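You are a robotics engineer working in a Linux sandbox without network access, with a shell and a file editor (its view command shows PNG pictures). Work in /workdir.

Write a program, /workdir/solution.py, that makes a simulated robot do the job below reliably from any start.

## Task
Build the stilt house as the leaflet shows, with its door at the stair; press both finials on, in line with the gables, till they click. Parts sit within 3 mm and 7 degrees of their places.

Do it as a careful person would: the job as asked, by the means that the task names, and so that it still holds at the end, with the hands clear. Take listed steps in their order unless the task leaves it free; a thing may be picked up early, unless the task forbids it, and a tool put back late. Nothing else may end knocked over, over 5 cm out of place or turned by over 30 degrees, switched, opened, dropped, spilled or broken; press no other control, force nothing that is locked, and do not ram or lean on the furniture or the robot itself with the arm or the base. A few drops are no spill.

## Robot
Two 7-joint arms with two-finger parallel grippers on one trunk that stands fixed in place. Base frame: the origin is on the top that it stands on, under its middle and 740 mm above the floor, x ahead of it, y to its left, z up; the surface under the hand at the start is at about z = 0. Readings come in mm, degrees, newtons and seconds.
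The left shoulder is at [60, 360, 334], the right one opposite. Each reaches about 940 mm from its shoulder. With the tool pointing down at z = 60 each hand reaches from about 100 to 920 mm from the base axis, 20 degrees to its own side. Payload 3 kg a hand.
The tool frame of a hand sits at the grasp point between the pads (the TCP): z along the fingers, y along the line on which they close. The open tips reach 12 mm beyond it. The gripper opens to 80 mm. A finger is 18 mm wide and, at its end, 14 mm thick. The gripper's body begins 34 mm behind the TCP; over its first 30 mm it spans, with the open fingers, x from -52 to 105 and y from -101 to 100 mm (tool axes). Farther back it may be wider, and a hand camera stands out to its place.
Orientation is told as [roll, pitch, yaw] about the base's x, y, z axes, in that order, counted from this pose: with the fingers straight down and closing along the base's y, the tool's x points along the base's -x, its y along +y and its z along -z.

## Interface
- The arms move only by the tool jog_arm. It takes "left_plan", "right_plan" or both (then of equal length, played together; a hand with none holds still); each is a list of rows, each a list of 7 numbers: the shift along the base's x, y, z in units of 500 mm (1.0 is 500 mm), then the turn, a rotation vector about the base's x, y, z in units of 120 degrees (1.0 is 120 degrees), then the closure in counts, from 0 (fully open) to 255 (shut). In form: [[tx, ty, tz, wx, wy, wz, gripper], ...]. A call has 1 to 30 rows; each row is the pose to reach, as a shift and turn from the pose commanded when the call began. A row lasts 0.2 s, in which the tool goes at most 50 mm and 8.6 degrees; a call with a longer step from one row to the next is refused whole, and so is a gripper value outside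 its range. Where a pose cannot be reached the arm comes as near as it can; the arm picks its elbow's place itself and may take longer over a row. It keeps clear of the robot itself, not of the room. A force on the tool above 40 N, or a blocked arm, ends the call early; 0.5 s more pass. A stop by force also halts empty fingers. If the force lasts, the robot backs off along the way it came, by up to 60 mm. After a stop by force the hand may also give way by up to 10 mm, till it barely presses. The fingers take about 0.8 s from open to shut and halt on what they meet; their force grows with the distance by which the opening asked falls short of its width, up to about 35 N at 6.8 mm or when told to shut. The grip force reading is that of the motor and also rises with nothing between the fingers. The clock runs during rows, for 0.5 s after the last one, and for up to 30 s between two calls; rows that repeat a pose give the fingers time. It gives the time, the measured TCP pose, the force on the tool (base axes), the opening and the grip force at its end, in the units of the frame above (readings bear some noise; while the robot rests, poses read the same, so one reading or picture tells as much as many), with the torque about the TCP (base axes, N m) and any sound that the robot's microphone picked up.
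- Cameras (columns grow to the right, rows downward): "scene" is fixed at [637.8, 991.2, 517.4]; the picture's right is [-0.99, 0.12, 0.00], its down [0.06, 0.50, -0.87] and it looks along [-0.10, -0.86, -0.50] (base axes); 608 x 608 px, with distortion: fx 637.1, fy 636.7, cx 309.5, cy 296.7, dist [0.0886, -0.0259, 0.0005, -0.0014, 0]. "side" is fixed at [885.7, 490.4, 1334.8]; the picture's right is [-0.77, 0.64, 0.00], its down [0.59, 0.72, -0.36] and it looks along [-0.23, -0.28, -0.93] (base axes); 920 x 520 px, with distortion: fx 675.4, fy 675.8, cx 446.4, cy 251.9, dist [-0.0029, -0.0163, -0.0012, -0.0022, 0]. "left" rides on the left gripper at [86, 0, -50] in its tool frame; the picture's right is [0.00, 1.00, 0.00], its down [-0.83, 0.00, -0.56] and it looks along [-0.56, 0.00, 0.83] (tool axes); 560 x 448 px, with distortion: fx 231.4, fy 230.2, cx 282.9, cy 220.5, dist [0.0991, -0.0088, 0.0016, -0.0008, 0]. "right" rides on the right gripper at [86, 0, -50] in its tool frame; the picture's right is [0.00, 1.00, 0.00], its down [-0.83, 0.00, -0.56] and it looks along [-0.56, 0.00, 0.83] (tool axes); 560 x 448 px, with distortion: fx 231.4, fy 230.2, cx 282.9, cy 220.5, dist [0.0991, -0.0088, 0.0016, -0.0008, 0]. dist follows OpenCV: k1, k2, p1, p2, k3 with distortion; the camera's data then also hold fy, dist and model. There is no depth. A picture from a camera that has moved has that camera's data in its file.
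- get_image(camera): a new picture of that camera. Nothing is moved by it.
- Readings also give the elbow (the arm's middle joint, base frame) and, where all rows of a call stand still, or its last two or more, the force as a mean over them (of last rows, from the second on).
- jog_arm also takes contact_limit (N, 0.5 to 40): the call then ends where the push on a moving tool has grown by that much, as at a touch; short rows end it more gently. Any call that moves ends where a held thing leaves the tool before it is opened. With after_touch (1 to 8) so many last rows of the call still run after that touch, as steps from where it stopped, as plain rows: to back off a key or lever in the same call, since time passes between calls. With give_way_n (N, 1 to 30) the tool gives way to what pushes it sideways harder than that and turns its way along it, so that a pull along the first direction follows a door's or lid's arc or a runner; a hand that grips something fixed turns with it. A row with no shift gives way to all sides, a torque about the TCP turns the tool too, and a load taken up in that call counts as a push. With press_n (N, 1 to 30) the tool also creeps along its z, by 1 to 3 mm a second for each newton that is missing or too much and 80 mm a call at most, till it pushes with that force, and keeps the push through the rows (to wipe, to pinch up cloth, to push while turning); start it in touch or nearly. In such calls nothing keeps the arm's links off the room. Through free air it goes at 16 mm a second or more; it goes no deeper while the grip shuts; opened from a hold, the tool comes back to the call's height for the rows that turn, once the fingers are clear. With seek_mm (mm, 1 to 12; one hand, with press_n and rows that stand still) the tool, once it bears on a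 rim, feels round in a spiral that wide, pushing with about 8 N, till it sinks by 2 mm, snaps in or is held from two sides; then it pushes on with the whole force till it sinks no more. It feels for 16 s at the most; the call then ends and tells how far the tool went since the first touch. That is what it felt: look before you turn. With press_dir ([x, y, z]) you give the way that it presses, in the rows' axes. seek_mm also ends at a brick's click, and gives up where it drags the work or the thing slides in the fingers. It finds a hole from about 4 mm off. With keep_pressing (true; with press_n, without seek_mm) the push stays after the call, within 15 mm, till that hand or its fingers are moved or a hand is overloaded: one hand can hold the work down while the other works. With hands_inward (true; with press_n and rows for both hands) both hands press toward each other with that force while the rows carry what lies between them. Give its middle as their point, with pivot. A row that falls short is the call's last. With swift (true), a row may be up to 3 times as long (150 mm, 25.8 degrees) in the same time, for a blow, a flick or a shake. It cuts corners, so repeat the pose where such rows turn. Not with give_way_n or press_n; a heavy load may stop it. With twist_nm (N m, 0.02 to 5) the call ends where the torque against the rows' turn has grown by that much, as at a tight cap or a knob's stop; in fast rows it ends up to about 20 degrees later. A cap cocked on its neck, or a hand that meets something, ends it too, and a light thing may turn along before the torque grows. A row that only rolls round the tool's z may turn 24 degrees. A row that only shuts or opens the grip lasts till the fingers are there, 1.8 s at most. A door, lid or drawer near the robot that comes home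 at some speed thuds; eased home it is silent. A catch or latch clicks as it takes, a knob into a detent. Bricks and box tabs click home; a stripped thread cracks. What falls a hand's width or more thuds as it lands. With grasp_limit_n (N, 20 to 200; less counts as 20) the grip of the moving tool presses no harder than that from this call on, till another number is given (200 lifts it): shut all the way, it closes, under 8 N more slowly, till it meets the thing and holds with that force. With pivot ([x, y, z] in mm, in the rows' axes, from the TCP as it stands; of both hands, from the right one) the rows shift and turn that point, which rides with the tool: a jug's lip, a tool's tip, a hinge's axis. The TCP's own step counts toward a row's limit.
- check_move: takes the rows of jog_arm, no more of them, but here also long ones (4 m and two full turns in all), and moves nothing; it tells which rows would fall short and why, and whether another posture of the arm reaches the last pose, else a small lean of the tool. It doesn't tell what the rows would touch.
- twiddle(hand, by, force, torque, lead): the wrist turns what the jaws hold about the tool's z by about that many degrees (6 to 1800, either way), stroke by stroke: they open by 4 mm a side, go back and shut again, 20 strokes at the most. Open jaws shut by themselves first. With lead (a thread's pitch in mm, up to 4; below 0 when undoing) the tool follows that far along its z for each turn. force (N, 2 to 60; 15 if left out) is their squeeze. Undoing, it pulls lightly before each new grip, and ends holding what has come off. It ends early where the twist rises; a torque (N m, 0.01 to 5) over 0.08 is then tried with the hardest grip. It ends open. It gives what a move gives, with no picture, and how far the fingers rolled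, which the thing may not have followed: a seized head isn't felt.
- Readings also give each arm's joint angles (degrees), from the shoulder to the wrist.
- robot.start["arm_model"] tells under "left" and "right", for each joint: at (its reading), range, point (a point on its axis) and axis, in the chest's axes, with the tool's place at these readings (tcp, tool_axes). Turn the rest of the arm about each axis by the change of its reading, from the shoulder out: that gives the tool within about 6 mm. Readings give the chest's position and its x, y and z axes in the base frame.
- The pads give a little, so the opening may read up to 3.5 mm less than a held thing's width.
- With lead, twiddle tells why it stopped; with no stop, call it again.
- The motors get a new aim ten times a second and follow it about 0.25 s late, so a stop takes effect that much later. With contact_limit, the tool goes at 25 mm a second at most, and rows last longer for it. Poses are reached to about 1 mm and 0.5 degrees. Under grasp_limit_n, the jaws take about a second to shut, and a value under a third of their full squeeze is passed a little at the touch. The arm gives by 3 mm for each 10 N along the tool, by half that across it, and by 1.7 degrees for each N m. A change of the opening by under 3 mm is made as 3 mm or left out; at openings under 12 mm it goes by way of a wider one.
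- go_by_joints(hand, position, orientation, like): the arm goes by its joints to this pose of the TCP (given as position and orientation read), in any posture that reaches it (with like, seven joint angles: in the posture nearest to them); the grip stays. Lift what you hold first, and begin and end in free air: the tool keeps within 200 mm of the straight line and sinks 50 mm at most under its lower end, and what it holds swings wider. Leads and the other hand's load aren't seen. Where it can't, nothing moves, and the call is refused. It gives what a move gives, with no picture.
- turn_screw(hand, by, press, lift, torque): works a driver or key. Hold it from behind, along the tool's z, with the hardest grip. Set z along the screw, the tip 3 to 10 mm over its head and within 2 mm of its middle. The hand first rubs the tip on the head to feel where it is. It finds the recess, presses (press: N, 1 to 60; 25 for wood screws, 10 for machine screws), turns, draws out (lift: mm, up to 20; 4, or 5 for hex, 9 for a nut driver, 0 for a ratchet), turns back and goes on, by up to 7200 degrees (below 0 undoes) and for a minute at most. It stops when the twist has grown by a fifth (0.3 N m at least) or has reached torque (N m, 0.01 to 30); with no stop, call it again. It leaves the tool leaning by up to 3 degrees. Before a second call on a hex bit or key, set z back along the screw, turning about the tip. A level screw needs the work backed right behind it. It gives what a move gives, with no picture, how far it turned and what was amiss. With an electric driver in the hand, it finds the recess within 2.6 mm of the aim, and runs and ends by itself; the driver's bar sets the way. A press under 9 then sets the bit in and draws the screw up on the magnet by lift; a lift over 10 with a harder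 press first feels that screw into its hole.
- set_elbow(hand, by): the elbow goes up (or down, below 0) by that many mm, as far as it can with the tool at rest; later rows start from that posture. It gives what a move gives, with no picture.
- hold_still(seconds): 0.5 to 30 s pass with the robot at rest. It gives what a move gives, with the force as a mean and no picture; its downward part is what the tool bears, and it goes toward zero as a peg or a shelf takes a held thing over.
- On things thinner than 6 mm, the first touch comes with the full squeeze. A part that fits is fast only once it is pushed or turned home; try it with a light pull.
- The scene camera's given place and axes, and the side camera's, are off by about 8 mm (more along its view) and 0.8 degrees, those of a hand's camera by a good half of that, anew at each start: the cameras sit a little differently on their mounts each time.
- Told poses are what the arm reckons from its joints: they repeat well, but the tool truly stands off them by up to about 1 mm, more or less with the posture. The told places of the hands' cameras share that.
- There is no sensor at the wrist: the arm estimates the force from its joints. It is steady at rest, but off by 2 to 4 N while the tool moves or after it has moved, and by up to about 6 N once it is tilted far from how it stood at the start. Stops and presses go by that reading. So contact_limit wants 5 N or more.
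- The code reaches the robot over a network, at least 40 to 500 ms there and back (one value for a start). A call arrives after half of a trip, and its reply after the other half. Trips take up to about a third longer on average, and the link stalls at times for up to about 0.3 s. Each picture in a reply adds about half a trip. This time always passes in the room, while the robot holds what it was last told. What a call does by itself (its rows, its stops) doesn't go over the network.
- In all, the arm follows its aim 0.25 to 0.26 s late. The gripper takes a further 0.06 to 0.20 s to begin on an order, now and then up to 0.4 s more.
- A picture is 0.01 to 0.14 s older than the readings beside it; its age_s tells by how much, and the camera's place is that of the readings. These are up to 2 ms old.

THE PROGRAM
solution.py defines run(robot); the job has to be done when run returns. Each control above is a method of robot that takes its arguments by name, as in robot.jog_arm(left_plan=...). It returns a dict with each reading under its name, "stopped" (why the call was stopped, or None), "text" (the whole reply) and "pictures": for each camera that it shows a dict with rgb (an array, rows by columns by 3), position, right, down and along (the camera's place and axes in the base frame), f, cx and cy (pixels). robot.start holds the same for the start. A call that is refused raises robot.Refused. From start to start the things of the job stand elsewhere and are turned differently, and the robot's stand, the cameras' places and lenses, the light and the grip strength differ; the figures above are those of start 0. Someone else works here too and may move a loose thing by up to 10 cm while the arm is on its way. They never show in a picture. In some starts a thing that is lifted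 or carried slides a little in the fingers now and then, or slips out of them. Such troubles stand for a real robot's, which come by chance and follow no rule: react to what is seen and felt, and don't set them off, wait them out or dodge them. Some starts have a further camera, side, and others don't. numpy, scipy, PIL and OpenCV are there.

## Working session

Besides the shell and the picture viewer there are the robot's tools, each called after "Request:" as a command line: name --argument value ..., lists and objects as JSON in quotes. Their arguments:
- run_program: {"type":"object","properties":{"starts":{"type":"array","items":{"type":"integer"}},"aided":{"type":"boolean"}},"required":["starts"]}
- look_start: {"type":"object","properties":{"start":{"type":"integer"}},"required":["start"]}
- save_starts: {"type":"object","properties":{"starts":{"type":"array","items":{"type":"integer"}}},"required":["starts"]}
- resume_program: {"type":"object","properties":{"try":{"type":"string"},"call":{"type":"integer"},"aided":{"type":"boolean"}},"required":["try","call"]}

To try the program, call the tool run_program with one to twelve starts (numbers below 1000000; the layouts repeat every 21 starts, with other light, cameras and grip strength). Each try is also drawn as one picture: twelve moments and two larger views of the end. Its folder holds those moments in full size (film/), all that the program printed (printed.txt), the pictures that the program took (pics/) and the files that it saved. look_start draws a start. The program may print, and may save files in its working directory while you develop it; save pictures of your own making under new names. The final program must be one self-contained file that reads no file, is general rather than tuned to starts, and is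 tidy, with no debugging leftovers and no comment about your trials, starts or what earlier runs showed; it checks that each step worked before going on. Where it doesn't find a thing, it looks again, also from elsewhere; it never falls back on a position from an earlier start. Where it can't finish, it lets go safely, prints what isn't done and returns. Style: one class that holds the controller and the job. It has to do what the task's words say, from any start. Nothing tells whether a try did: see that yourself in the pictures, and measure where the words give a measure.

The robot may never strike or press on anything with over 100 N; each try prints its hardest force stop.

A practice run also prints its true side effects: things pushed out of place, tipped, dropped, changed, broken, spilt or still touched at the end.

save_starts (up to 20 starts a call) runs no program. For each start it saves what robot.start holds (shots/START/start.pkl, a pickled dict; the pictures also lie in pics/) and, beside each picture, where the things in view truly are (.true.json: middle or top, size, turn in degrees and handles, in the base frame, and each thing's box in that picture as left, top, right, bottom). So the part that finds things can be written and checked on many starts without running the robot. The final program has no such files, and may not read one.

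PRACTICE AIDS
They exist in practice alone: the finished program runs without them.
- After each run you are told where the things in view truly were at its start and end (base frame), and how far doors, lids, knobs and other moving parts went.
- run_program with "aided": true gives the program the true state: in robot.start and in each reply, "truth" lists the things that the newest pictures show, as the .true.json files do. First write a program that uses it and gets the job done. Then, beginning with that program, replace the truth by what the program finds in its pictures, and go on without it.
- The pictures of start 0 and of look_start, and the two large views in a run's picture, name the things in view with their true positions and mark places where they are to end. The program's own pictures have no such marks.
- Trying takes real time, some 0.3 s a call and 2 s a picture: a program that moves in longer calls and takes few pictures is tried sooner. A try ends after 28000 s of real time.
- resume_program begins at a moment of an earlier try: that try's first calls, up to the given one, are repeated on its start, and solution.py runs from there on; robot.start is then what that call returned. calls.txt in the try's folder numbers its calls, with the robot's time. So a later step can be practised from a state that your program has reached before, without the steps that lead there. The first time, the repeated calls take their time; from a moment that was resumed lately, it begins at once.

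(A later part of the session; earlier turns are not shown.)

View /workdir/v/a.png

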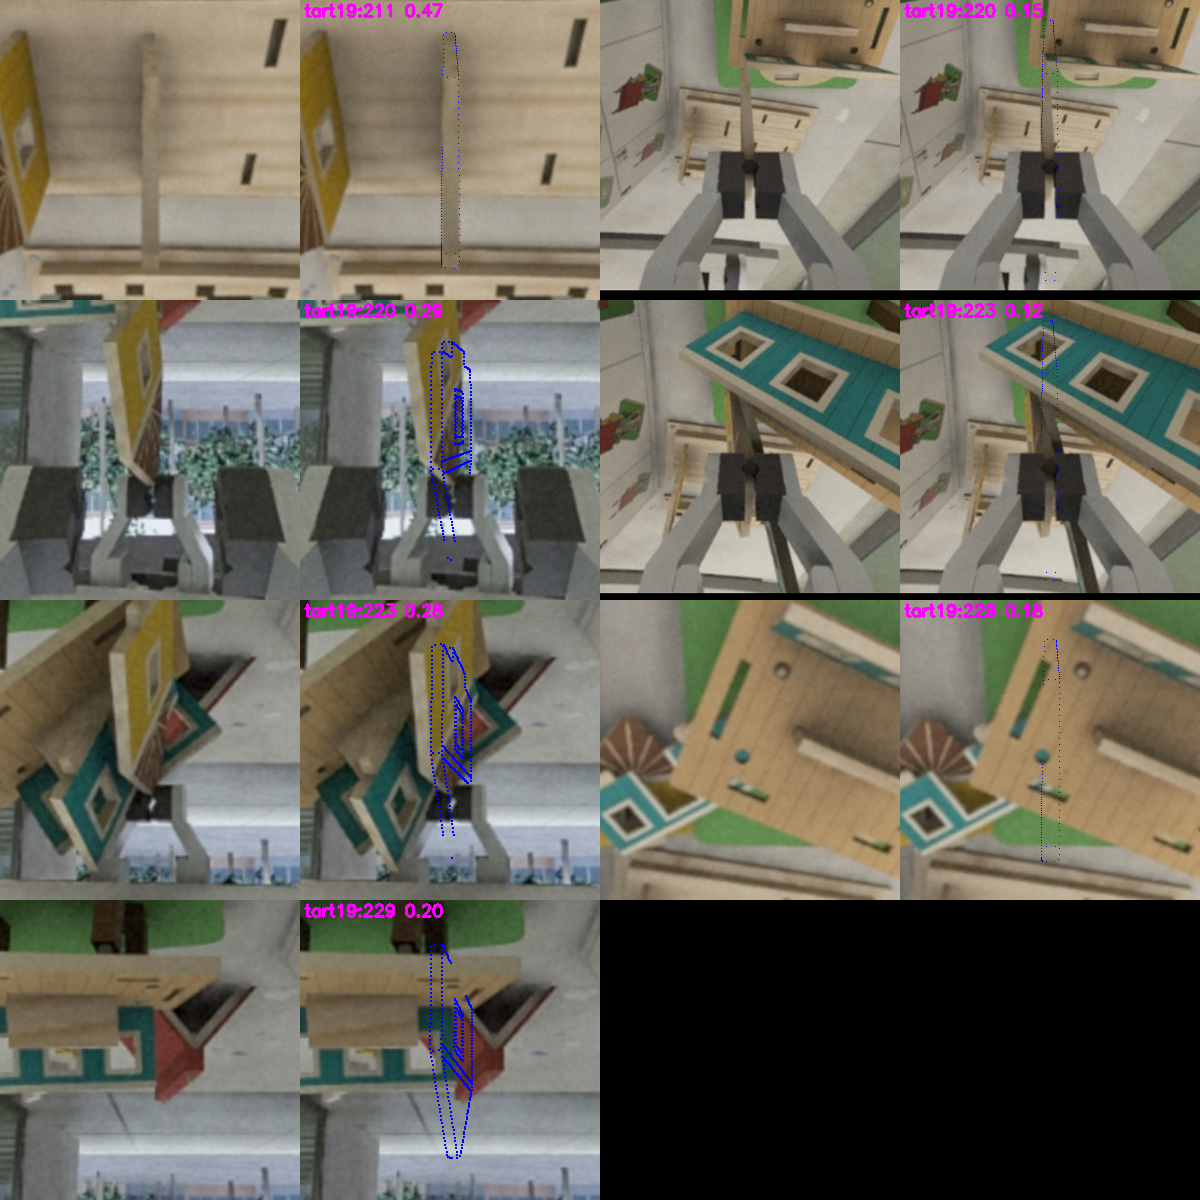

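```bash
cd /workdir && python - <<'E'
import glob,re,numpy as np
n=0
for f in sorted(glob.glob('runs/*/log.txt')+glob.glob('runs/*/printed.txt')):
    if f.endswith('printed.txt') and glob.glob(f.replace('printed.txt','log.txt')): continue
    kind='';prev=''
    for l in open(f):
        if l.startswith('=='): kind=' '.join(l.split()[1:3])
        m=re.search(r'\[(\d+)\] load m([\d.]+)/([\d.]+) \[([^\]]*)\] \[([^\]]*)\]',l)
        if m:
            n+=1
            s=np.array(m[4].split(),float);t=np.array(m[5].split(),float)
            if np.linalg.norm(s)>3.5 or np.linalg.norm(t)>4 or float(m[3])<0.36: print(f[5:16],kind,m[1],m[2],m[3],s,t,'|',prev[:12])
        prev=l.strip()
print(n)
E
```

```text
016_start1/ stilt 0 56 0.35 0.34 [-0.2  0.   0.2] [ 0.1  0.3 -0.1] | lower 11.2 F
016_start1/ stilt 1 86 0.40 0.35 [ 0.5 -0.1 -0.2] [0.1 0.6 0.6] | [83] load m0
016_start1/ stilt 2 108 0.34 0.30 [ 0.2  0.2 -0.1] [-0.1  0.2 -0. ] | [105] load m
016_start1/ jar 9 259 0.30 0.33 [ 0.   0.9 -0.4] [-0.3 -1.4  0.2] | gripped w27.
016_start1/ jar 9 262 0.26 0.25 [ 0.3 -0.2  0.2] [ 0.5  1.1 -0.2] | [259] load m
016_start4/ stilt 0 54 0.32 0.28 [ 1.  -0.   0.2] [-0.  1.  0.] | [51] load m0
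016_start4/ stilt 0 59 0.36 0.33 [ 0.5 -0.   0.1] [0.1 0.8 0.1] | lower 10.7 F
016_start4/ stilt 1 85 0.37 0.33 [ 0.4 -0.1  0. ] [-0.   0.6  0.2] | [82] load m0
017_start0/ stilt 1 77 0.68 0.69 [-0.7 -0.3 13.4] [ 0.2 -0.5  0.1] | lower 13.8 F
017_start0/ stair 10 294 0.32 0.31 [ 0.3 -0.1 -0.1] [ 0.  -0.   0.1] | [291] load m
017_start14 stair 10 319 0.24 0.15 [-1.7  0.1  0.1] [-0.  -1.5  0.1] | [316] load m
017_start14 stair 10 324 0.28 0.14 [-0.3 -0.4  1.2] [0.2 1.1 0.2] | lower 6.1 F 
017_start14 stair 10 341 0.43 0.45 [2.8 0.2 3.6] [ 0.4  5.6 -0.4] | lower 4.3 F 
017_start5/ stair 10 277 0.21 0.20 [-0.1 -0.3 -0.1] [ 0.1 -0.1  0.2] | [274] load m
017_start7/ stilt 1 74 0.62 0.67 [ 1.3  0.5 -2.6] [-0.   6.8  0. ] | [66] confirm
017_start9/ stilt 2 96 0.45 0.56 [ 0.6  0.1 -9.6] [-0.1  4.3  0.3] | [86] confirm
017_start9/ stair 10 319 0.18 0.15 [-0.  -0.8 -0. ] [ 0.3 -0.1  0.2] | [316] load m
020_start10 stilt 1 71 0.70 0.70 [-0.4  0.2 -5.6] [0.  5.1 0.3] | [63] confirm
020_start10 finial 13 377 0.15 0.10 [0.1 0.  0.3] [-0.   0.5  0. ] | [371] confir
020_start11 jar 9 261 0.34 0.34 [0.2 0.1 0.6] [-0.   1.7 -0. ] | [251] confir
020_start11 stair 10 300 0.50 0.53 [ 9.4 -0.8  3.6] [-0.1  6.1 -0.5] | [291] confir
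020_start11 stair 10 308 0.56 0.55 [13.9 -0.1 19.8] [-0.3 10.5 -0.9] | lower 9.0 F 
020_start11 stair 10 340 0.33 0.27 [ 0.5 -0.2 -0.3] [0.4 0.1 0.5] | [333] confir
020_start11 stair 10 343 0.17 0.10 [0.4 0.2 0.3] [-0.   0.1  0.1] | [341] jog_ar
020_start14 stilt 0 50 0.62 0.62 [ 0.2 -0.1 -1.1] [ 0.2  4.4 -0.1] | [42] confirm
020_start18 stilt 1 69 0.70 0.71 [-0.4  0.7 -1.8] [-0.3 -5.5 -0.5] | [62] confirm
020_start18 stair 10 303 0.44 0.47 [15.  -0.5  5.6] [ 0.3  7.4 -0.2] | lower 4.8 F 
020_start18 stair 10 404 0.68 0.71 [-14.9  -0.7   1.2] [0.7 0.5 0.6] | [397] confir
020_start18 stair 10 441 0.45 0.46 [5.7 0.  5.1] [ 0.   7.9 -1. ] | lower 5.4 F 
020_start19 door wall 198 0.48 0.82 [ 2.6 -0.6 19.9] [ 0.2  2.7 -0.1] | [190] confir
020_start19 gable 7 220 0.25 0.25 [-0.3 -0.1  0.2] [-0.1  0.1  0.5] | [211] confir
020_start19 gable 7 223 0.23 0.23 [ 0.1 -0.2  0.9] [0.1 0.2 0.1] | [220] load m
020_start6/ stilt 1 74 0.67 0.72 [-0.  0. -8.] [0.  6.2 0.2] | [65] confirm
020_start6/ roof 11 333 0.66 0.75 [ 4.8  0.2 -0.2] [-0.1  3.5 -0.1] | lower 7.5 F 
020_start6/ roof 11 339 0.63 0.69 [ 5.5 -0.1 -0.6] [ 0.1  3.9 -0. ] | lower 6.9 F 
020_start6/ roof 11 350 0.65 0.67 [ 7.4 -0.3 -1.9] [0.1 3.6 0.1] | == roof 11 @
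619
```

```bash
cd /workdir && cat src/p5_views* src/p6_search*
```

```text
    # ------------------------------------------------------------------ pictures

    def look(self, arm):
        return self.make_view(arm, self.robot.get_image(camera=arm.name)["pictures"][arm.name])

    def make_view(self, arm, picture):
        told = self.pose(picture["position"])
        axes = [picture[name] for name in ("right", "down", "along")]
        told[:3, :3] = Rotation.from_matrix(np.transpose(axes)).as_matrix()
        self.note_camera(arm, told)
        arm.view = Record(arm=arm, told=told, tool=arm.tool, offset=np.eye(4), play=0.0, maps=None,
                          image=cv2.GaussianBlur(picture["rgb"].astype(np.float32), (0, 0), 0.5),
                          focus=np.array([picture["f"], picture["fy"]]), lens=picture["dist"],
                          centre=np.array([picture["cx"], picture["cy"]]),
                          **self.shades(arm, self.other(arm)))
        return arm.view

    def shades(self, arm, other):
        """The robot's own parts that may hide things from an arm's camera."""
        balls = [self.link_balls(arm)[:7], self.link_balls(other), self.feet]
        hands = [(arm.tool, self.box_planes(self.hand_boxes(arm.opening)[:7])),
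                 (other.tool, self.box_planes(self.hand_boxes(other.opening)))]
        return {"balls": np.vstack(balls), "hands": hands}

    def imagined_view(self, arm, other):
        """The view, without its picture, that an arm would have with both arms standing so."""
        return self.changed(arm.view, told=arm.tool @ inv(arm.view.tool) @ arm.view.told,
                            offset=np.eye(4), **self.shades(arm, other))

    def note_camera(self, arm, camera):
        """Takes the tool's pose from that of its camera, which is told more exactly."""
        arm.sightings.append((arm.told, camera))
        system = [np.hstack([tool[:3, :3], np.eye(3)]) for tool, _ in arm.sightings[:10]]
        gaps = [seen[:3, 3] - tool[:3, 3] for tool, seen in arm.sightings[:10]]
        system += [np.diag([0.02] * 3 + [0.5] * 3)]
        gaps += [0.02 * self.CAMERA_PLACE, np.zeros(3)]
        mount = np.linalg.lstsq(np.vstack(system), np.concatenate(gaps), rcond=None)[0][:3]
        arm.bias = camera[:3, 3] - self.carry(arm.told, mount)
        arm.tool = self.moved(arm.told, arm.bias)

    @staticmethod
    def box_planes(boxes):
        normals = np.vstack([np.eye(3), -np.eye(3)])
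        return [np.column_stack([normals, np.concatenate([-high, low])]) for low, high in boxes]

    @staticmethod
    def camera(view):
        return view.told @ view.arm.eye @ view.offset

    @staticmethod
    def project(view, points):
        """Pixels of points in a camera's own frame; far outside for those out of its sight."""
        depth = np.maximum(points[..., 2], 1e-3)
        x, y = points[..., 0] / depth, points[..., 1] / depth
        square = np.minimum(x * x + y * y, 3)
        k1, k2, p1, p2, k3, fx, fy, cx, cy = np.r_[view.lens, view.focus, view.centre].tolist()
        stretch = 1 + square * (k1 + square * (k2 + square * k3)) + 2 * (p2 * x + p1 * y)
        columns = np.where(square < 3, (x * stretch + p2 * square) * fx + cx, -1e4)
        return np.stack([columns, (y * stretch + p1 * square) * fy + cy], axis=-1)

    @staticmethod
    def in_picture(view, pixels, rim=4):
        height, width = view.image.shape[:2]
        x, y = pixels[..., 0], pixels[..., 1]
        return (x > rim) & (y > rim) & (x < width - 1 - rim) & (y < height - 1 - rim)

    @staticmethod
    def ball_entry(balls, origin, ends):
        """The share of each way from the origin at which it first enters one of the balls."""
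        ways, middles = ends - origin, balls[:, :3] - origin
        squares, along = (ways * ways) @ np.ones(3), middles @ ways.T
        room = along ** 2 - np.outer(norm(middles, axis=1) ** 2 - balls[:, 3] ** 2, squares)
        entry = (along - np.sqrt(np.maximum(room, 0))) / squares
        return np.where((room > 0) & (entry > 0), entry, np.inf).min(axis=0)

    def solid_entry(self, pose, solids, origin, ends):
        """The share of each way from the origin at which it first enters one of the solids."""
        ways, origin = ((ends - origin) @ pose[:3, :3]).T, self.carry(inv(pose), origin)
        first = np.full(len(ends), np.inf)
        for planes in solids:
            rates = planes[:, :3] @ ways + 1e-9
            shares = -(planes[:, :3] @ origin + planes[:, 3] + 0.15)[:, None] / rates
            entry = np.where(rates < 0, shares, -np.inf).max(axis=0)
            hit = (entry > 0) & (entry < np.where(rates > 0, shares, np.inf).min(axis=0))
            first = np.where(hit, np.minimum(first, entry), first)
        return first

    def sight(self, view, points, things):
        """The share of each line of sight to these points that is free; over 1 where all is."""
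        origin = self.camera(view)[:3, 3]
        free = self.ball_entry(view.balls, origin, points)
        for pose, solids in view.hands:
            free = np.minimum(free, self.solid_entry(pose, solids, origin, points))
        return np.minimum(free, self.free_share(origin, points, things))

    def free_share(self, origin, points, things):
        """The share of each way from the origin to a point at which it first enters a thing."""
        free = np.full(len(points), np.inf)
        for thing in things:
            ball = np.append(self.middle(thing), thing.shape.radius)
            near = self.ball_entry(ball[None], origin, points) < 1
            near |= norm(ball[:3] - origin) < ball[3]
            if near.any():
                entry = self.solid_entry(thing.pose, thing.shape.planes, origin, points[near])
                free[near] = np.minimum(free[near], entry)
        return free

    def middle(self, thing):
        return self.carry(thing.pose, thing.shape.middle)

    def lowest(self, thing):
        return self.carry(thing.pose, thing.shape.corners)[:, 2].min()

    # ------------------------------------------------------------------ laying shapes over edges

    @staticmethod
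    def facing(points, normals, origins):
        """About the cosine between each normal and the way from its point to each origin."""
        distances = norm(origins - points.mean(axis=0), axis=-1, keepdims=True)
        return (origins @ normals.T - (points * normals).sum(axis=1)) / distances

    def shown(self, edges, origins):
        """Which edges show from these places: outlines, sharp creases and painted lines."""
        first, second = (self.facing(edges[:, :3], edges[:, k:k + 3], origins) for k in (6, 9))
        bend = (edges[:, 6:9] * edges[:, 9:]).sum(axis=1)
        marked = (bend < 0.8) | (bend > 0.9999)
        return ((first > 0) != (second > 0)) | (marked & (np.minimum(first, second) > 0.1))

    def visible_edges(self, view, thing, others):
        """Edge points of a thing in the camera's frame, with pixels, normals and weights."""
        seen, edges = inv(self.camera(view)) @ thing.pose, thing.shape.edges
        edges = edges[self.shown(edges, inv(seen)[:3, 3])]
        edges = edges[self.in_picture(view, self.project(view, self.carry(seen, edges[:, :3])))]
        edges = edges[self.sight(view, self.carry(thing.pose, edges[:, :3]), others) > 1]
        points = self.carry(seen, edges[:, :3])
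        pixels = self.project(view, points)
        along = self.project(view, points + 0.1 * edges[:, 3:6] @ seen[:3, :3].T) - pixels
        weights = np.minimum(norm(along, axis=1) * 10 * thing.shape.step / 2, 1)
        return points, pixels, self.unit(along)[:, ::-1] * (-1, 1), weights

    @staticmethod
    def nearest_edge(view, pixels, normals, reach):
        """How far along each normal the picture's nearest good edge lies, and its strength."""
        steps = np.arange(-reach - 1, reach + 1.01, 0.5)
        profile = 0
        for aside in (-1, 0, 1):
            places = pixels + aside * normals[:, ::-1] * (1, -1)
            places = (places[:, None] + normals[:, None] * steps[:, None]).astype(np.float32)
            profile = profile + cv2.remap(view.image, places, None, cv2.INTER_CUBIC,
                                          borderMode=cv2.BORDER_REPLICATE) / 3
        slope = norm(profile[:, 2:] - profile[:, :-2], axis=2)
        before, here, after, steps = slope[:, :-2], slope[:, 1:-1], slope[:, 2:], steps[2:-2]
        merit = here * ((here >= after) & (here > before)) * np.exp(-1.4 * (steps / reach) ** 2)
        best = np.arange(len(merit)), merit.argmax(axis=1)
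        curve = np.minimum((before - 2 * here + after)[best], -1e-6)
        found = merit[best] > 0
        return (steps[best[1]] + 0.25 * (before - after)[best] / curve) * found, here[best] * found

    def edge_equations(self, view, thing, pivot, others, reach):
        """How edge pixels move with a thing and with the camera, how far they should, how surely."""
        points, pixels, normals, weights = self.visible_edges(view, thing, others)
        if len(points) < 5:
            return None
        gaps, strengths = self.nearest_edge(view, pixels, normals, reach)
        weights *= np.clip((strengths - 3) / 15, 0, 1) / (1 + (gaps / (0.3 * reach)) ** 2) ** 2
        rates = np.column_stack([((self.project(view, points + 0.01 * axis) - pixels)
                                  * normals).sum(axis=1) * 100 for axis in np.eye(3)])
        camera = self.camera(view)
        outer = rates @ camera[:3, :3].T
        levers = self.carry(camera, points) - pivot
        return (np.hstack([outer, np.radians(np.cross(levers, outer))]),
                -np.hstack([rates, np.radians(np.cross(points, rates))]),
                gaps, weights / (0.4 + 0.15 * reach) ** 2)

    def fit(self, views, groups, reaches=(4, 3, 2, 1.5, 1.5), eyes=()):
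        """Moves groups of things until their edges lie on those of the pictures.

        Each group comes with its spread, by which it may well be off. Each view may move by about
        its play, and the cameras of the arms in eyes may move on their mounts.
        """
        things = [thing for group, _ in groups for thing in group]
        others = things + self.without(self.things, things)
        spreads = [spread for _, spread in groups] + [self.spread((6, 6, 12), 1.5)] * len(eyes)
        spreads += [self.spread(view.play, view.play / 6) for view in views]
        starts = [[thing.pose for thing in group] for group, _ in groups]
        mounts = [arm.eye for arm in eyes]
        values = np.array([np.zeros(6)] * (len(groups) + len(eyes))
                          + [np.linalg.pinv(spread) @ np.r_[self.difference(np.eye(4), view.offset)]
                             for view, spread in zip(views, spreads[-len(views):])])
        for reach in reaches:
            system, pull = np.eye(values.size), -values.ravel()
            for slot, view in enumerate(views, len(groups) + len(eyes)):
                slots = [slot] + [k for k, arm in enumerate(eyes, len(groups)) if arm is view.arm]
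                for index, (group, _) in enumerate(groups):
                    for by_group, by_camera, gaps, weights in filter(None, (
                            self.edge_equations(view, thing, group[0].pose[:3, 3], others, reach)
                            for thing in group)):
                        rows = np.hstack([by_group @ spreads[index]]
                                         + [by_camera @ spreads[k] for k in slots])
                        columns = np.concatenate([6 * k + np.arange(6) for k in [index] + slots])
                        system[np.ix_(columns, columns)] += rows.T @ (rows * weights[:, None])
                        pull[columns] += rows.T @ (weights * gaps)
            values += np.linalg.solve(system, pull).reshape(-1, 6)
            changes = iter(np.split(spread @ value, 2) for spread, value in zip(spreads, values))
            for (group, _), poses in zip(groups, starts):
                motion = self.moved(poses[0], *next(changes)) @ inv(poses[0])
                for thing, pose in zip(group, poses):
                    thing.pose = motion @ pose
            for arm, mount in zip(eyes, mounts):
                arm.eye = mount @ self.pose(*next(changes))
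            for view in views:
                view.offset = self.pose(*next(changes))

    @staticmethod
    def spread(shifts, turns, axes=np.eye(4)):
        """Likely shifts and turns along and about a pose's axes, as the columns of a matrix."""
        sizes = np.concatenate([np.broadcast_to(shifts, 3), np.broadcast_to(turns, 3)])
        return np.kron(np.eye(2), axes[:3, :3]) * sizes

    @staticmethod
    def without(things, left_out):
        return [thing for thing in things if not any(thing is each for each in left_out)]

    @staticmethod
    def changed(record, **changes):
        """A copy of a record with some fields changed, for trying things out."""
        return Record(**{**vars(record), **changes})

    def make_thing(self, kind, pose):
        return Record(kind=kind, shape=self.shapes[kind], pose=pose, seat=None, astray=False)

    # ------------------------------------------------------------------ finding things

    def balance_white(self, view):
        """Takes the colour that the table has in a camera as its white."""
        grid = np.mgrid[250:700:12, -400:650:12, 0:1].reshape(3, -1).T.astype(float)
        pixels = self.project(view, self.carry(inv(self.camera(view)), grid))
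        x, y = pixels[self.in_picture(view, pixels)].astype(int).T
        colours = view.image[y, x] + 1
        view.arm.white = np.median(colours / colours[:, 1:2], axis=0).astype(np.float32)

    def maps(self, view):
        """Where a picture has each colour, and edges in eight directions; coarse and fine."""
        if view.maps is None:
            if view.arm.white is None:
                self.balance_white(view)
            hue, saturation, value = cv2.split(
                cv2.cvtColor(view.image / view.arm.white, cv2.COLOR_RGB2HSV))
            hue, brightness = (hue + 60) % 360 - 60, value / np.percentile(value, 80)
            tints = [(low <= hue) & (hue <= high) & (pale <= saturation) & (saturation <= deep)
                     & (brightness <= most) for low, high, pale, deep, most in self.TINTS.values()]
            smooth = cv2.GaussianBlur(view.image, (0, 0), 0.7) * 150 / np.median(value)
            down, right = np.gradient(smooth, axis=(0, 1))
            slopes = np.array([norm(right * np.sin(angle) - down * np.cos(angle), axis=2)
                               for angle in np.arange(8, dtype=np.float32) * np.pi / 8])
            edges = np.clip((slopes - 0.7 * np.roll(slopes, 4, axis=0) - 2) / 7, 0, 1)
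            view.tints, view.relief = np.array(tints), edges.max(axis=0) > 0.5
            tints = np.array(tints, np.float32)
            view.maps = [(np.uint8(255 * uniform_filter(tints, (1, size, size)).clip(0, 1)),
                          np.uint8(255 * uniform_filter(maximum_filter(edges, (1, size - 2, size - 2)),
                                                        (1, size, size)).clip(0, 1)))
                         for size in (7, 3)]
        return view.maps

    def rays(self, view, pixels):
        """The directions of pixels in the base frame, one unit deep."""
        flat = (pixels - view.centre) / view.focus
        flat = cv2.undistortPoints(flat[:, None], np.eye(3), view.lens)[:, 0]
        return np.column_stack([flat, np.ones(len(flat))]) @ self.camera(view)[:3, :3].T

    def depths(self, view, things):
        """A coarse map of the depth at which the robot or a known thing is seen."""
        height, width = view.image.shape[:2]
        grid = np.mgrid[:height:self.DEPTH_GRID, :width:self.DEPTH_GRID] + self.DEPTH_GRID / 2
        ends = self.camera(view)[:3, 3] + 2000 * self.rays(view, grid.reshape(2, -1).T[:, ::-1])
        return 2000 * self.sight(view, ends, things).reshape(grid.shape[1:])

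    def guesses(self, shape, rests, view, count):
        """Poses that bring some spot of a shape onto some unexplained pixel of its colour."""
        self.maps(view)
        colour = self.COLOURS.index(shape.colour)
        alike = [thing for thing in self.things if shape.colour == "grey"
                 or colour in thing.shape.colours or thing.kind in ("leaflet", "roof", "gable")]
        free = ~maximum_filter(np.isfinite(self.depths(view, alike)), 3)
        cue = view.tints[colour] & (view.relief if shape.colour == "grey" else True)
        y, x = np.nonzero(cue)
        pixels = np.column_stack([x, y])[free[y // self.DEPTH_GRID, x // self.DEPTH_GRID]]
        if len(pixels) < 5:
            return np.zeros((0, 4, 4))
        rays = self.rays(view, self.random.choice(pixels, count).astype(float))
        poses = self.pose(turn=np.outer(self.random.uniform(0, 360, count), (0, 0, 1)))
        poses = poses @ self.random.choice(rests, count)
        spots = self.random.choice(shape.skin[shape.colours == colour, :3], count)
        spots = np.einsum("nij,nj->ni", poses[:, :3, :3], spots) + poses[:, :3, 3]
        origin = self.camera(view)[:3, 3]
        lengths = (spots[:, 2] - origin[2]) / rays[:, 2]
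        poses[:, :3, 3] += origin + rays * lengths[:, None] - spots
        return poses[lengths > 0]

    def sample(self, view, depths, seen, points):
        """Pixel columns and rows of a shape's points at many poses, and which of them are in sight."""
        points = (seen[:, :3, :3] @ points.T + seen[:, :3, 3:]).transpose(0, 2, 1)
        pixels = self.project(view, points)
        inside = self.in_picture(view, pixels)
        x, y = (np.round(pixels[..., k] * inside).astype(int) for k in (0, 1))
        inside &= depths[y // self.DEPTH_GRID, x // self.DEPTH_GRID] > points[..., 2] - 4
        return x, y, inside, points

    def scores(self, shape, poses, views, depths, level):
        """How well the colours and the edges of the pictures suit a shape at each of many poses."""
        skin, colours = np.float32(shape.skin[:60 + 60 * level]), shape.colours[:60 + 60 * level]
        edges = np.float32(shape.edges[:100 + 250 * level])
        groups = (colours[:, None] == np.unique(colours)).astype(float)
        tint, tinted, edge, edged = 0, 0, 0, 0
        for view, depth in zip(views, depths):
            tint_map, edge_map = self.maps(view)[level]
            seen = np.float32(inv(self.camera(view)) @ poses)
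            origins = inv(seen)[:, :3, 3]
            x, y, inside, _ = self.sample(view, depth, seen, skin[:, :3])
            inside &= self.facing(skin[:, :3], skin[:, 3:], origins) > 0.2
            tint += (tint_map[colours, y, x] * inside) @ groups / 255
            tinted += inside @ groups
            x, y, inside, points = self.sample(view, depth, seen, edges[:, :3])
            inside &= self.shown(edges, origins)
            along = seen[:, :3, :3] @ edges[:, 3:6].T
            right, down = (along[:, k] * points[..., 2] - along[:, 2] * points[..., k] for k in (0, 1))
            direction = np.round(np.arctan2(down, right) * 8 / np.pi).astype(int)
            edge += (edge_map[direction % 8, y, x] * inside).sum(axis=1) / 255
            edged += inside.sum(axis=1)
        return (tint / (tinted + 2)).mean(axis=1) ** (1 / (1 + level)) * edge / (edged + 0.08 * len(edges))

    def alike(self, shape, pose, poses):
        """Which of the poses are about the same as the first."""
        shifts = norm((poses - pose)[:, :3] @ np.append(shape.middle, 1), axis=1)
        return (shifts < 4 + 0.08 * shape.radius) & (norm((poses - pose)[:, :3, :3], axis=(1, 2)) < 0.7)

    def best_poses(self, shape, poses, scores, count):
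        best, scores = [], scores.copy()
        while len(best) < count and scores.max() > 0:
            best.append(poses[scores.argmax()])
            scores[self.alike(shape, best[-1], poses)] = 0
        return np.array(best).reshape(-1, 4, 4)

    def narrow_down(self, shape, poses, views, things, spread, brood=40):
        """The few best of many poses, after trying others about them within a shrinking spread."""
        depths = [self.depths(view, things) for view in views]
        for level, count, scale in ((0, 30, 1), (0, 20, 0.6), (0, 12, 0.35), (1, 8, 0.17), (1, 4, 0)):
            if len(poses):
                scores = np.concatenate([self.scores(shape, part, views, depths, level)
                                         for part in np.array_split(poses, len(poses) // 500 + 1)])
                poses = self.best_poses(shape, poses, scores, count)
            if len(poses) and scale:
                middles = np.repeat(poses @ self.pose(shape.middle), brood, axis=0)
                poses = np.vstack([poses, self.scattered(middles, spread * scale) @ self.pose(-shape.middle)])
        return poses

    def scattered(self, poses, spread):
        changes = self.random.normal(size=(len(poses), 6)) @ spread.T
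        return self.moved(poses, changes[:, :3], changes[:, 3:])

    def merit(self, thing, views):
        """How well a thing's edges and colours show where it is taken to be, from 0 to 1."""
        others = [thing] + self.without(self.things, [thing])
        shape, hits, total, matches, counts = thing.shape, 0, 10, 0, 0
        skin, colours = shape.skin[:200], shape.colours[:200]
        groups = (colours[:, None] == np.unique(colours)).astype(float)
        for view in views:
            _, pixels, normals, weights = self.visible_edges(view, thing, others)
            if len(pixels) < 5:
                continue
            gaps, strengths = self.nearest_edge(view, pixels, normals, 2)
            hits += weights @ (np.clip((strengths - 3) / 6, 0, 1) * np.exp(-(gaps / 0.9) ** 2))
            total += weights.sum()
            points = self.carry(thing.pose, skin[:, :3])
            pixels = self.project(view, self.carry(inv(self.camera(view)), points))
            origin = (inv(thing.pose) @ self.camera(view))[:3, 3]
            inside = self.in_picture(view, pixels) & (self.sight(view, points, others) > 1)
            inside &= self.facing(skin[:, :3], skin[:, 3:], origin) > 0.3
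            x, y = np.round(pixels * inside[:, None]).astype(int).T
            self.maps(view)
            matches += (view.tints[colours, y, x] & inside) @ groups
            counts += inside @ groups
        return hits / total * np.sqrt(np.mean((matches + 0.5) / (counts + 1)))

    def on_level(self, shift, turn):
        """The spread of a thing that lies on a level top."""
        return self.spread((shift, shift, 0.4), (0.1, 0.1, turn))

    @staticmethod
    def on_table(places):
        return (places[:, 0] > 80) & (places[:, 0] < 900) & (abs(places[:, 1] - 150) < 620)

    def may_lie(self, thing):
        """Whether a thing would rest on something without reaching into anything."""
        others, shape = self.without(self.things, [thing]), thing.shape
        points = self.carry(thing.pose, shape.skin[:200, :3] - 2 * shape.skin[:200, 3:])
        lowest = self.lowest(thing)
        if lowest < -4 or any(self.covered(each.shape.planes, self.carry(inv(each.pose), points)).mean() > 0.22
                              for each in others):
            return False
        below = self.carry(self.raised(thing.pose, -6), shape.cloud.T)
        return lowest < 17 or any(self.covered(each.shape.planes, self.carry(inv(each.pose), below)).any()
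                                  for each in others)

    def find(self, kind, views, rests, near=None, level=True):
        """The best thing of a kind that the views show and that is not known yet, with its merit.

        It lies in one of the rests, exactly so if level; near is a place and a distance from it.
        """
        shape, best, best_merit = self.shapes[kind], None, 0
        poses = np.vstack([self.guesses(shape, rests, view, 2500 if level else 7000) for view in views])
        places = poses[:, :3] @ np.append(shape.middle, 1)
        poses = poses[norm(places[:, :2] - near[0][:2], axis=1) < near[1] if near else self.on_table(places)]
        turn = min(20, 500 / shape.radius)
        spread = self.spread((7, 7, 0), (0, 0, turn)) if level else self.spread(6, 1.3 * turn)
        for pose in self.narrow_down(shape, poses, views, self.things, spread, 40 if level else 120):
            thing = self.make_thing(kind, pose)
            self.fit(views, [([thing], self.on_level(3, 6) if level else self.spread(3, 6))], (3, 2, 2, 1.5))
            merit = self.merit(thing, views) if self.may_lie(thing) else 0
            if merit > best_merit:
                best, best_merit = thing, merit
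        return best, best_merit

    def search_about(self, thing, views, pivot, spread, slack):
        """Moves a thing to where the views show it best, and tells its merit there.

        It is sought within a spread about a pivot's pose, and then fitted within the slack.
        """
        start, tried = thing.pose, []
        poses = self.scattered(np.repeat(pivot[None], 900, axis=0), spread) @ inv(pivot) @ start
        others = self.without(self.things, [thing])
        found = self.narrow_down(thing.shape, poses, views, others, spread * 0.3)
        for bonus, pose in zip((1.2, 1, 1, 1), (start, *found)):
            thing.pose = pose
            self.fit([self.changed(view, play=0) for view in views], [([thing], slack)])
            merit = self.merit(thing, views)
            tried.append((bonus * merit, merit, thing.pose))
        _, merit, thing.pose = max(tried, key=lambda each: each[0])
        return merit
```

```bash
cd /workdir && cat > dev/calls.py <<'E'
"""calls.py run lo hi: lists calls"""
from rp import *
run,R,SN=records(sys.argv[1])
for n in range(int(sys.argv[2]),int(sys.argv[3])+1):
    name,kw,rep=R[n]
    if name=='get_image': print(n,'img',kw['camera']); continue
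    hs=[h for h in('left','right') if h+'_plan' in kw] or [kw.get('hand','left')]
    for h in hs:
        rows=kw.get(h+'_plan',[])
        print(n,name[:4],h[0],len(rows),{k:v for k,v in kw.items() if 'plan' not in k and k not in('position','orientation','like','hand')} or '','t%.0f'%rep['clock'],np.round(rep[h+'_position'],1),np.round(rep[h+'_orientation']),'F',np.round(rep[h+'_wrist_force'],1),'w%.1f'%rep[h+'_gripper_width'],'g%.0f'%rep[h+'_grip_force'],str(rep.get('stopped') or '')[:70],rep.get('heard') or '')
E
python dev/calls.py 020_start10 58 76; python dev/calls.py 020_start19 207 229; cat src/p4_motion*
```

```text
58 img left
59 jog_ l 5  t107 [696.3 202.5 198.2] [   0.  -28. -150.] F [ 1.  -0.1  0.3] w80.2 g0  
60 jog_ r 1  t108 [465.1 128.7  95.2] [-0. -0. -6.] F [-0.2 -1.5 -0.7] w31.9 g0  
61 jog_ r 20  t113 [ 516.6 -131.3  170.1] [  0.   0. 118.] F [-0.8  0.6 -1.3] w31.9 g0  
62 jog_ r 12  t116 [ 493.6 -245.9   95.7] [   0.   -0. -180.] F [-0.7 -1.5 -0.1] w31.9 g0  
63 img right
64 jog_ r 1  t117 [ 494.8 -245.5   96.8] [  -0.    0. -180.] F [-1.7 -0.8  0. ] w31.9 g0  
65 jog_ r 5 {'contact_limit': 9} t119 [ 494.1 -245.7   56.1] [   0.   -0. -180.] F [-0.7 -0.6  1.4] w31.9 g0  
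66 jog_ r 1  t120 [ 494.  -245.7   56. ] [   0.   -0. -180.] F [-0.5 -1.2  0.2] w12.2 g30  
67 jog_ r 6  t122 [ 493.5 -245.6   96.2] [   0.   -0. -180.] F [-1.3 -1.5 -1.1] w12.2 g30  
68 jog_ r 20  t127 [561.2 -15.4 170.2] [ 0. -0. 56.] F [-0.7 -2.6  0. ] w12.2 g30  
69 jog_ r 12  t130 [552.1 120.2  96.7] [ 0.  0. -6.] F [-1.3 -1.4  0.9] w12.2 g30  
70 img right
71 img left
72 jog_ r 2  t132 [548.1 120.2  69.2] [-0. -5. -6.] F [-1.4 -1.3  1.7] w12.2 g30  
73 img right
74 img left
75 jog_ r 2  t134 [549.  119.8  64.3] [ 0. -6. -6.] F [-1.5 -1.8  1.7] w12.2 g30  
76 jog_ r 10 {'contact_limit': 8} t136 [548.4 120.   61. ] [ 0. -6. -6.] F [-1.3 -1.2  1.8] w12.2 g30 stopped in row 6 (right hand): the force on the tool changed by as muc 
207 img right
208 jog_ r 5  t332 [586.3  32.5 301.7] [  0. -28. 150.] F [-0.9  1.4  0.3] w28.0 g0  
209 jog_ l 1  t334 [408.8 114.1 163.4] [ 0. -3. 10.] F [-0.3 -0.9  0.4] w25.2 g0  
210 jog_ l 14  t337 [402.7 -59.3 136.2] [ -0.   0. -90.] F [-0.2  0.1 -0.6] w25.2 g0  
211 img left
212 jog_ l 1  t338 [402.  -59.9 137.7] [  0.  -0. -90.] F [-0.1 -1.1  0.1] w25.2 g0  
213 jog_ l 6 {'contact_limit': 9} t341 [402.4 -60.3  85.5] [ -0.   0. -90.] F [-0.3 -0.1 -0.1] w25.2 g0  
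214 jog_ l 1  t342 [402.3 -60.2  85.6] [ -0.   0. -90.] F [-0.2 -0.1  0. ] w4.9 g34  
215 jog_ l 7  t344 [402.8 -60.1 135.6] [ -0.   0. -90.] F [-1.2  0.5  0.1] w3.8 g35  
216 jog_ l 12  t348 [388.8 147.  224.9] [  0.   0. -79.] F [-0.2 -1.4  2.7] w3.8 g35  
217 go_b r 0  t350 [586.8  31.6 301.6] [  0. -28. 150.] F [-1.1 -0.2 -0.2] w28.0 g0  
218 jog_ r 10  t352 [388.4  -2.2 207.6] [  0. -44.  90.] F [1.4 0.4 1.4] w28.0 g0  
219 img left
220 img right
221 jog_ l 5  t355 [389.2 146.7 158.6] [ -1.  -0. -79.] F [-1.3 -0.3  1.6] w3.8 g36  
222 img left
223 img right
224 jog_ l 1  t357 [389.3 146.8 154.3] [ -0.  -0. -79.] F [-2.2 -0.8  1.2] w3.8 g35  
225 jog_ l 8 {'contact_limit': 8} t360 [389.5 146.6 146.9] [ -0.  -0. -79.] F [-1.6 -0.8  1.9] w3.8 g35 stopped in row 8 (left hand): the force on the tool changed by as much 
226 jog_ l 1  t360 [389.5 146.7 146.8] [ -0.  -0. -79.] F [-0.3 -0.7  0.9] w21.0 g0  
227 jog_ l 8  t363 [388.6 147.4 226.4] [ -0.  -0. -79.] F [-0.5 -0.3 -0.4] w21.0 g0  
228 img left
229 img right
    # ------------------------------------------------------------------ moving

    def rows(self, arm, poses):
        """The rows that lead a tool from where it stands through these poses."""
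        return [[*(shift / 500).tolist(), *(turn / 120).tolist(), arm.closure]
                for shift, turn in (self.difference(arm.tool, pose) for pose in poses)]

    def line(self, start, end, step=ROW_SHIFT):
        """Poses a row apart on the straight way between two poses."""
        shift, turn = self.difference(start, end)
        count = int(max(norm(shift) / step, norm(turn) / self.ROW_TURN)) + 1
        return [self.moved(start, shift * k / count, turn * k / count) for k in range(1, count + 1)]

    def note_move(self, reply):
        """Takes in the reply to a move. Tells whether the move went to its end."""
        self.note_readings(reply)
        self.clicked |= any(sound in str(reply.get("heard")) for sound in ("snap", "click"))
        for arm in self.arms.values():
            if arm.load and arm.opening < arm.width - 3.5:
                self.lose(arm.load, "has left the fingers")
        return not reply["stopped"] and "out of reach" not in reply["text"]

    def jog(self, arm, poses, **options):
        """Leads a tool through poses. Tells whether it went to their end without a stop."""
        for first in range(0, len(poses), 20):
            plan = {f"{arm.name}_plan": self.rows(arm, poses[first:first + 20])}
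            if not self.note_move(self.robot.jog_arm(**plan, **options)):
                return False
        return True

    def change_posture(self, arm, joints):
        """Brings an arm into another posture, with its tool where it is."""
        turn = Rotation.from_matrix((arm.told @ self.TOOL_DOWN)[:3, :3])
        try:
            return self.note_move(self.robot.go_by_joints(
                hand=arm.name, position=arm.told[:3, 3].tolist(),
                orientation=turn.as_euler("xyz", degrees=True).tolist(), like=joints.tolist()))
        except self.robot.Refused:
            return False

    def glide(self, arm, goal, step=ROW_SHIFT, **options):
        return self.jog(arm, self.line(arm.tool, goal, step), **options)

    def set_opening(self, arm, opening):
        arm.closure = int(round(255 * (1 - min(opening, self.FULL_OPENING) / self.FULL_OPENING)))
        self.jog(arm, [arm.tool])

    def arc(self, arm, start, end, twist):
        """Poses a row apart on a way round the shoulder, turning about the vertical by twist."""
        centre = arm.points[0, :2]
        near, far = (complex(*(pose[:2, 3] - centre)) for pose in (start, end))
        sweep = np.angle(far / near)
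        _, swing = self.difference(start, self.moved(end, turn=(0, 0, -twist)))
        rise = end[2, 3] - start[2, 3]
        length = norm([abs(far) - abs(near), sweep * max(abs(near), abs(far)), rise])
        count = int(max(length / self.ROW_SHIFT, norm([twist, norm(swing)]) / self.ROW_TURN)) + 1
        poses = []
        for share in np.arange(1, count + 1) / count:
            place = near * np.exp(1j * sweep * share) * (1 + (abs(far / near) - 1) * share) - near
            poses.append(self.moved(self.moved(start, turn=swing * share),
                                    (place.real, place.imag, rise * share), (0, 0, twist * share)))
        return poses

    def view_pose(self, target, distance, heading, dip):
        """The tool pose from which the camera looks at a point along a heading, dipping by dip."""
        tool = self.spun(heading) @ self.pose(turn=(0, dip - 56, 0)) @ self.TOOL_DOWN
        camera = np.array([86, 0, -50]) + distance * np.array([-0.56, 0, 0.83])
        return self.moved(tool, np.asarray(target) - tool[:3, :3] @ camera)
```

```bash
cd /workdir && cat src/p7_room*; grep -n -B1 -A12 "pinch" src/p2_shapes* | grep -n "pinch\|((" | head -60
```

```text
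    # ------------------------------------------------------------------ keeping clear

    def standing(self, *left_out):
        """The things that no hand holds; a missing one is taken to be where it was last."""
        return self.without(self.things + self.missing,
                            [*left_out, *(arm.load for arm in self.arms.values())])

    @staticmethod
    def box_distances(boxes, points):
        """The distance of each column of points from the nearest of some boxes."""
        outside = np.maximum(boxes[:, 0, :, None] - points, points - boxes[:, 1, :, None])
        return np.sqrt((np.maximum(outside, 0) ** 2).sum(axis=1).min(axis=0))

    def box_gap(self, boxes, pose, things, most=25.0):
        """How far boxes in a pose's frame are from some things."""
        inverse = inv(pose)
        for thing in things:
            seen, doubt = inverse @ thing.pose, 3 if thing.kind == "leaflet" else 0
            middle = self.carry(seen, thing.shape.middle)
            reach = abs(seen[:3, :3]) @ thing.shape.half + most + doubt
            near = ((boxes[:, 0] < middle + reach) & (boxes[:, 1] > middle - reach)).all(axis=1)
            if most > 0 and near.any():
                points = np.float32(seen[:3, :3]) @ thing.shape.cloud + np.float32(seen[:3, 3:])
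                most = min(most, self.box_distances(np.float32(boxes[near]), points).min() - doubt)
        return most

    @staticmethod
    def least(boxes, pose, axis):
        """The least coordinate along one of the base's axes of boxes in a pose's frame."""
        row = pose[..., axis, :3]
        reach = row @ boxes.sum(axis=1).T - abs(row) @ (boxes[:, 1] - boxes[:, 0]).T
        return reach.min(axis=-1) / 2 + pose[..., axis, 3]

    def hand_gap(self, tool, opening, things, most=25.0):
        """How far a hand is from things, from the shoulders' columns and from what lies behind.

        The very tips of the fingers do not count: they may come down on what a flat part lies on.
        """
        boxes, feet = self.hand_boxes(opening), self.feet
        columns = self.box_distances(boxes, self.carry(inv(tool), feet[:, :3]).T) - feet[:, 3]
        boxes[:2, 1, 2] -= 2
        if self.least(boxes[:2], tool, 2) < 2:
            return 0
        gap = min(self.least(boxes[2:], tool, 2), self.least(boxes, tool, 0), columns.min())
        return self.box_gap(boxes, tool, things, min(gap, most))

    def load_gap(self, shape, pose, things):
        box = np.array([[shape.middle - shape.half, shape.middle + shape.half]])
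        return min(self.carry(pose, shape.corners)[:, 2].min(), self.box_gap(box, pose, things))

    def link_gap(self, arm, things):
        """How far an arm's links are from the table and from things."""
        balls = self.link_balls(arm)
        gap = (balls[:, 2] - balls[:, 3]).min()
        for thing in things:
            reach = norm(balls[:, :3] - self.middle(thing), axis=1) - thing.shape.radius
            near = balls[reach - balls[:, 3] < 25]
            if len(near):
                points = self.carry(thing.pose, thing.shape.cloud.T[::3])
                gap = min(gap, (cdist(near[:, :3], points) - near[:, 3:]).min() - 5)
        return gap

    def gap_between(self, arm, other):
        first, second = self.arm_balls(arm), self.arm_balls(other)
        return (cdist(first[:, :3], second[:, :3]) - first[:, 3:] - second[:, 3]).min()

    def gap_to_things(self, arm, things):
        """How far an arm with its hand and load is from things."""
        gaps = [self.hand_gap(arm.tool, arm.opening, things), self.link_gap(arm, things)]
        if arm.load:
            gaps.append(self.load_gap(arm.load.shape, arm.tool @ arm.grasp, things))
        return min(gaps)

    def gap(self, arm):
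        """How far an arm with its hand and load is from all else."""
        return min(self.gap_to_things(arm, self.standing()), self.gap_between(arm, self.other(arm)))

    @staticmethod
    def leeway(arm, joints):
        """How far the joint nearest to a limit is from it."""
        return abs(arm.limits - joints[:, None]).min()

    def stance(self, arm, tool, **changes):
        """An arm as it would stand with its tool at a pose, or None if it does not reach it."""
        shift, turn = self.difference(arm.tool, tool)
        near = arm.load and norm(shift) < 120 and norm(turn) < 20
        joints = self.solve(arm, tool, arm.joints, 15) if near else self.posture_for(arm, tool)
        if joints is None or self.leeway(arm, joints) < (2.5 if near else 5):
            return None
        if not near and (abs(arm.limits[6] - joints[6]).min() < 14 or abs(joints[2]) > 40 or abs(joints[4]) > 120):
            return None
        return self.changed(arm, tool=tool, joints=joints, **changes)

    def following(self, arm, poses):
        """An arm as it would stand at each of these poses in turn, as far as it gets."""
        joints, least = arm.joints, min(2.3, self.leeway(arm, arm.joints))
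        for pose in poses:
            joints = self.solve(arm, pose, joints)
            if joints is None or self.leeway(arm, joints) < least:
                return
            yield self.changed(arm, tool=pose, joints=joints)

    def follow(self, arm, poses):
        """An arm's stances at all these poses, or None if it falls short."""
        stances = list(self.following(arm, poses))
        return stances if len(stances) == len(poses) else None

    def porches(self, stance):
        """Poses by way of which a tool may come or go: straight above, or upright and well out."""
        tool, shoulder = stance.tool, stance.points[0, :2]
        out = tool[:2, 3] - shoulder
        place = (*(shoulder + self.unit(out) * np.clip(norm(out), 400, 600)), tool[2, 3])
        upright = self.pose(place, (0, 0, self.twist(self.TOOL_DOWN, tool))) @ self.TOOL_DOWN
        for height in (170, 240, 310, 390):
            above, beside = (self.raised(pose, max(0, height - pose[2, 3])) for pose in (tool, upright))
            yield from ([above], [above, beside], [beside])

    def clear_run(self, start, poses, gap):
        """An arm's stances at these poses for as long as it stays clear by a measure."""
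        slack = gap(start) - 1
        return list(itertools.takewhile(
            lambda each: gap(each) > min(self.TRAVEL_GAP - 3, slack + 0.2 * norm(each.tool - start.tool)),
            self.following(start, poses)))

    def leg(self, start, corners, gap):
        """Stances a row apart on a clear way through corners, resting at each; or None."""
        stances = [start]
        for corner in corners:
            last = stances[-1]
            if not np.allclose(last.tool, corner, atol=0.01):
                poses = self.arc(last, last.tool, corner, self.twist(last.tool, corner))
                way = self.clear_run(last, poses, gap)
                if len(way) < len(poses):
                    return None
                stances += way + way[-1:]
        return stances

    def may_swing(self, stance, joints):
        """Whether an arm has room to change into another posture with its tool where it is."""
        count = int(abs(joints - stance.joints).max() / 8) + 2
        for passing in np.linspace(stance.joints, joints, count):
            tool = self.chain(stance, passing)[0]
            if (norm((tool - stance.tool)[:, 3]) > 120 or
                    self.gap(self.changed(stance, tool=tool, joints=passing)) < self.TRAVEL_GAP + 6):
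                return False
        return stance.tool[2, 3] > 160

    def crossing(self, leaving, coming):
        """The legs that join a way out to a way in, which is given from its end; or None.

        The arm's posture drifts as it goes. So the way between is followed from both its ends,
        and where they meet the arm changes from the one posture into the other.
        """
        here, there = leaving[-1], coming[-1]
        twist = self.twist(here.tool, there.tool)
        for turn in (twist, twist - 360 * np.sign(twist)):
            poses = [here.tool] + self.arc(here, here.tool, there.tool, turn)
            ahead = self.clear_run(here, poses, self.gap)
            behind = self.clear_run(there, poses[::-1], self.gap)
            shared = range(len(poses) - len(behind), len(ahead))
            for k in sorted({shared[n * (len(shared) - 1) // 2] for n in range(3) if shared}):
                first = leaving + ahead[:k + 1]
                second = behind[:len(poses) - k][::-1] + coming[::-1]
                drift = abs(first[-1].joints - second[0].joints).max()
                if drift < min(14, self.leeway(there, coming[0].joints) - 2) and self.keeps_to(first[-1], second):
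                    return [first + second[1:]]
                if drift < 150 and self.keeps_to(second[0], second) and self.may_swing(first[-1], second[0].joints):
                    return [first, second]
        return None

    def keeps_to(self, start, stances):
        """Whether an arm that follows the tool of these stances ends in about the last one's posture."""
        way = self.follow(start, [stance.tool for stance in stances])
        return way is not None and abs(way[-1].joints - stances[-1].joints).max() < 14

    def route(self, arm, goal):
        """A clear way to a stance, as legs of stances with a change of posture between; or None."""
        ends = (arm, self.changed(arm, tool=goal.tool, joints=goal.joints))
        if self.gap(ends[1]) < 8:
            return None
        porches = [[[]] + list(self.porches(end)) for end in ends]
        way = functools.cache(lambda end, k: self.leg(ends[end], porches[end][k], self.gap))
        pairs = itertools.product(*(range(len(each)) for each in porches))
        pairs = sorted(pairs, key=lambda pair: max(pair) + 2 * abs(pair[0] - pair[1]))
        usable = ((way(0, out), way(1, back)) for out, back in pairs if way(0, out) and way(1, back))
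        return next(filter(None, itertools.starmap(self.crossing, itertools.islice(usable, 25))), None)

    def try_travel(self, arm, goal):
        """Takes an arm to a stance if there is a clear way. Tells whether it got there."""
        legs = goal and self.route(arm, goal)
        return bool(legs) and all(
            (leg is legs[0] or self.change_posture(arm, leg[0].joints))
            and self.jog(arm, self.without_rest(arm, [each.tool for each in leg])) for leg in legs)

    @staticmethod
    def without_rest(arm, poses):
        """Poses without those at their start where the tool already is."""
        return list(itertools.dropwhile(lambda pose: np.allclose(pose, arm.tool, atol=0.01), poses))

    def park(self, arm):
        """Takes an arm up and out to its own side."""
        side = np.sign(arm.points[0, 1])
        return any(self.try_travel(arm, self.stance(arm, self.pose((x, side * y, 320)) @ self.TOOL_DOWN))
                   for x, y in ((480, 440), (420, 540), (560, 380)))

    def travel(self, arm, goal):
        """Takes an arm to a stance, after sending the other arm aside if need be."""
        for aside in (None, self.other(arm), arm, self.other(arm)):
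            if aside:
                self.park(aside)
            if self.try_travel(arm, goal):
                return
        arm.vain.append(goal.tool)
        raise RuntimeError(f"the {arm.name} hand finds no way")
2:117:                               colour="brown", symmetry=4, pinches=[
3:118-                                   ((0, 0, z), axis, 12, (0, 7, 11, 15)) for z in (50, 40, 25, 10)
5:120-                               + [((0, 0, 35.5), (0, 0, 1), 71, (7, 10))])
8:123-        signs = list(itertools.product((-1, 1), repeat=2))
17:132:            pinches=[((x, 0, 24), (0, 1, 0), 6, (0, 5)) for x in (0, -15, 15)])
20:135-        return [self.rectangle(x, 28, *size) for x in places for size in ((22.5, 26.6), (16, 20))]
32:158:                               pinches=[((x, 0, z), (0, 1, 0), 5, (0,)) for x, z in by_faces]
33:159-                               + [((x, 0, z), (0, 0, 1), width, self.SHALLOW) for x, z, width in by_edges])
47:173:                               pinches=[((x, 0, z), (0, 1, 0), 5, (0,))
48:174-                                        for x, z in ((0, 70), (0, 78), (0, 87), (-28, 45), (28, 45), (0, 4))]
49:175-                               + [((0, 0, -11.5), (1, 0, 0), 36, self.SHALLOW)])
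57:183:                               pinches=[((0, 0, 20), (x, y, 0), 29, (0, 5))
59:185-                               + [((0, 0, 16.5), (0, 0, 1), 33, (3,))])
66:192:                               colour="grey", pinches=[((0, y, z), (1, 0, 0), 32, (0, 6))
67:193-                                                       for y, z in ((8, 36), (0, 28), (16, 46))]
68:194-                               + [((0, 0, 10), (0, 1, 0), 54, (10, 16)), ((0, 21.6, 28.5), (0, 0, 1), 57, (0, 10))])
81:207:                               pinches=[((x, 0, 76), (0, 1, 0), 16, (0, 4)) for x in (0, -20, 20)]
82:208-                               + [((x, 48 * side, 10), (0, 0.766 * side, 0.643), 4, (0,))
96:222:                               symmetry=2, pinches=[((0, 0, z), axis, 16, (3, 6, 9, 12))
98:224-                               + [((0, 0, 17.1), (0, 0, 1), 34.3, (6, 9, 12))]
104:230-        face = self.pose((96, 0, 0), (0, -29.8, 0)) @ self.pose(turn=(69.3, 69.3, 69.3))
```

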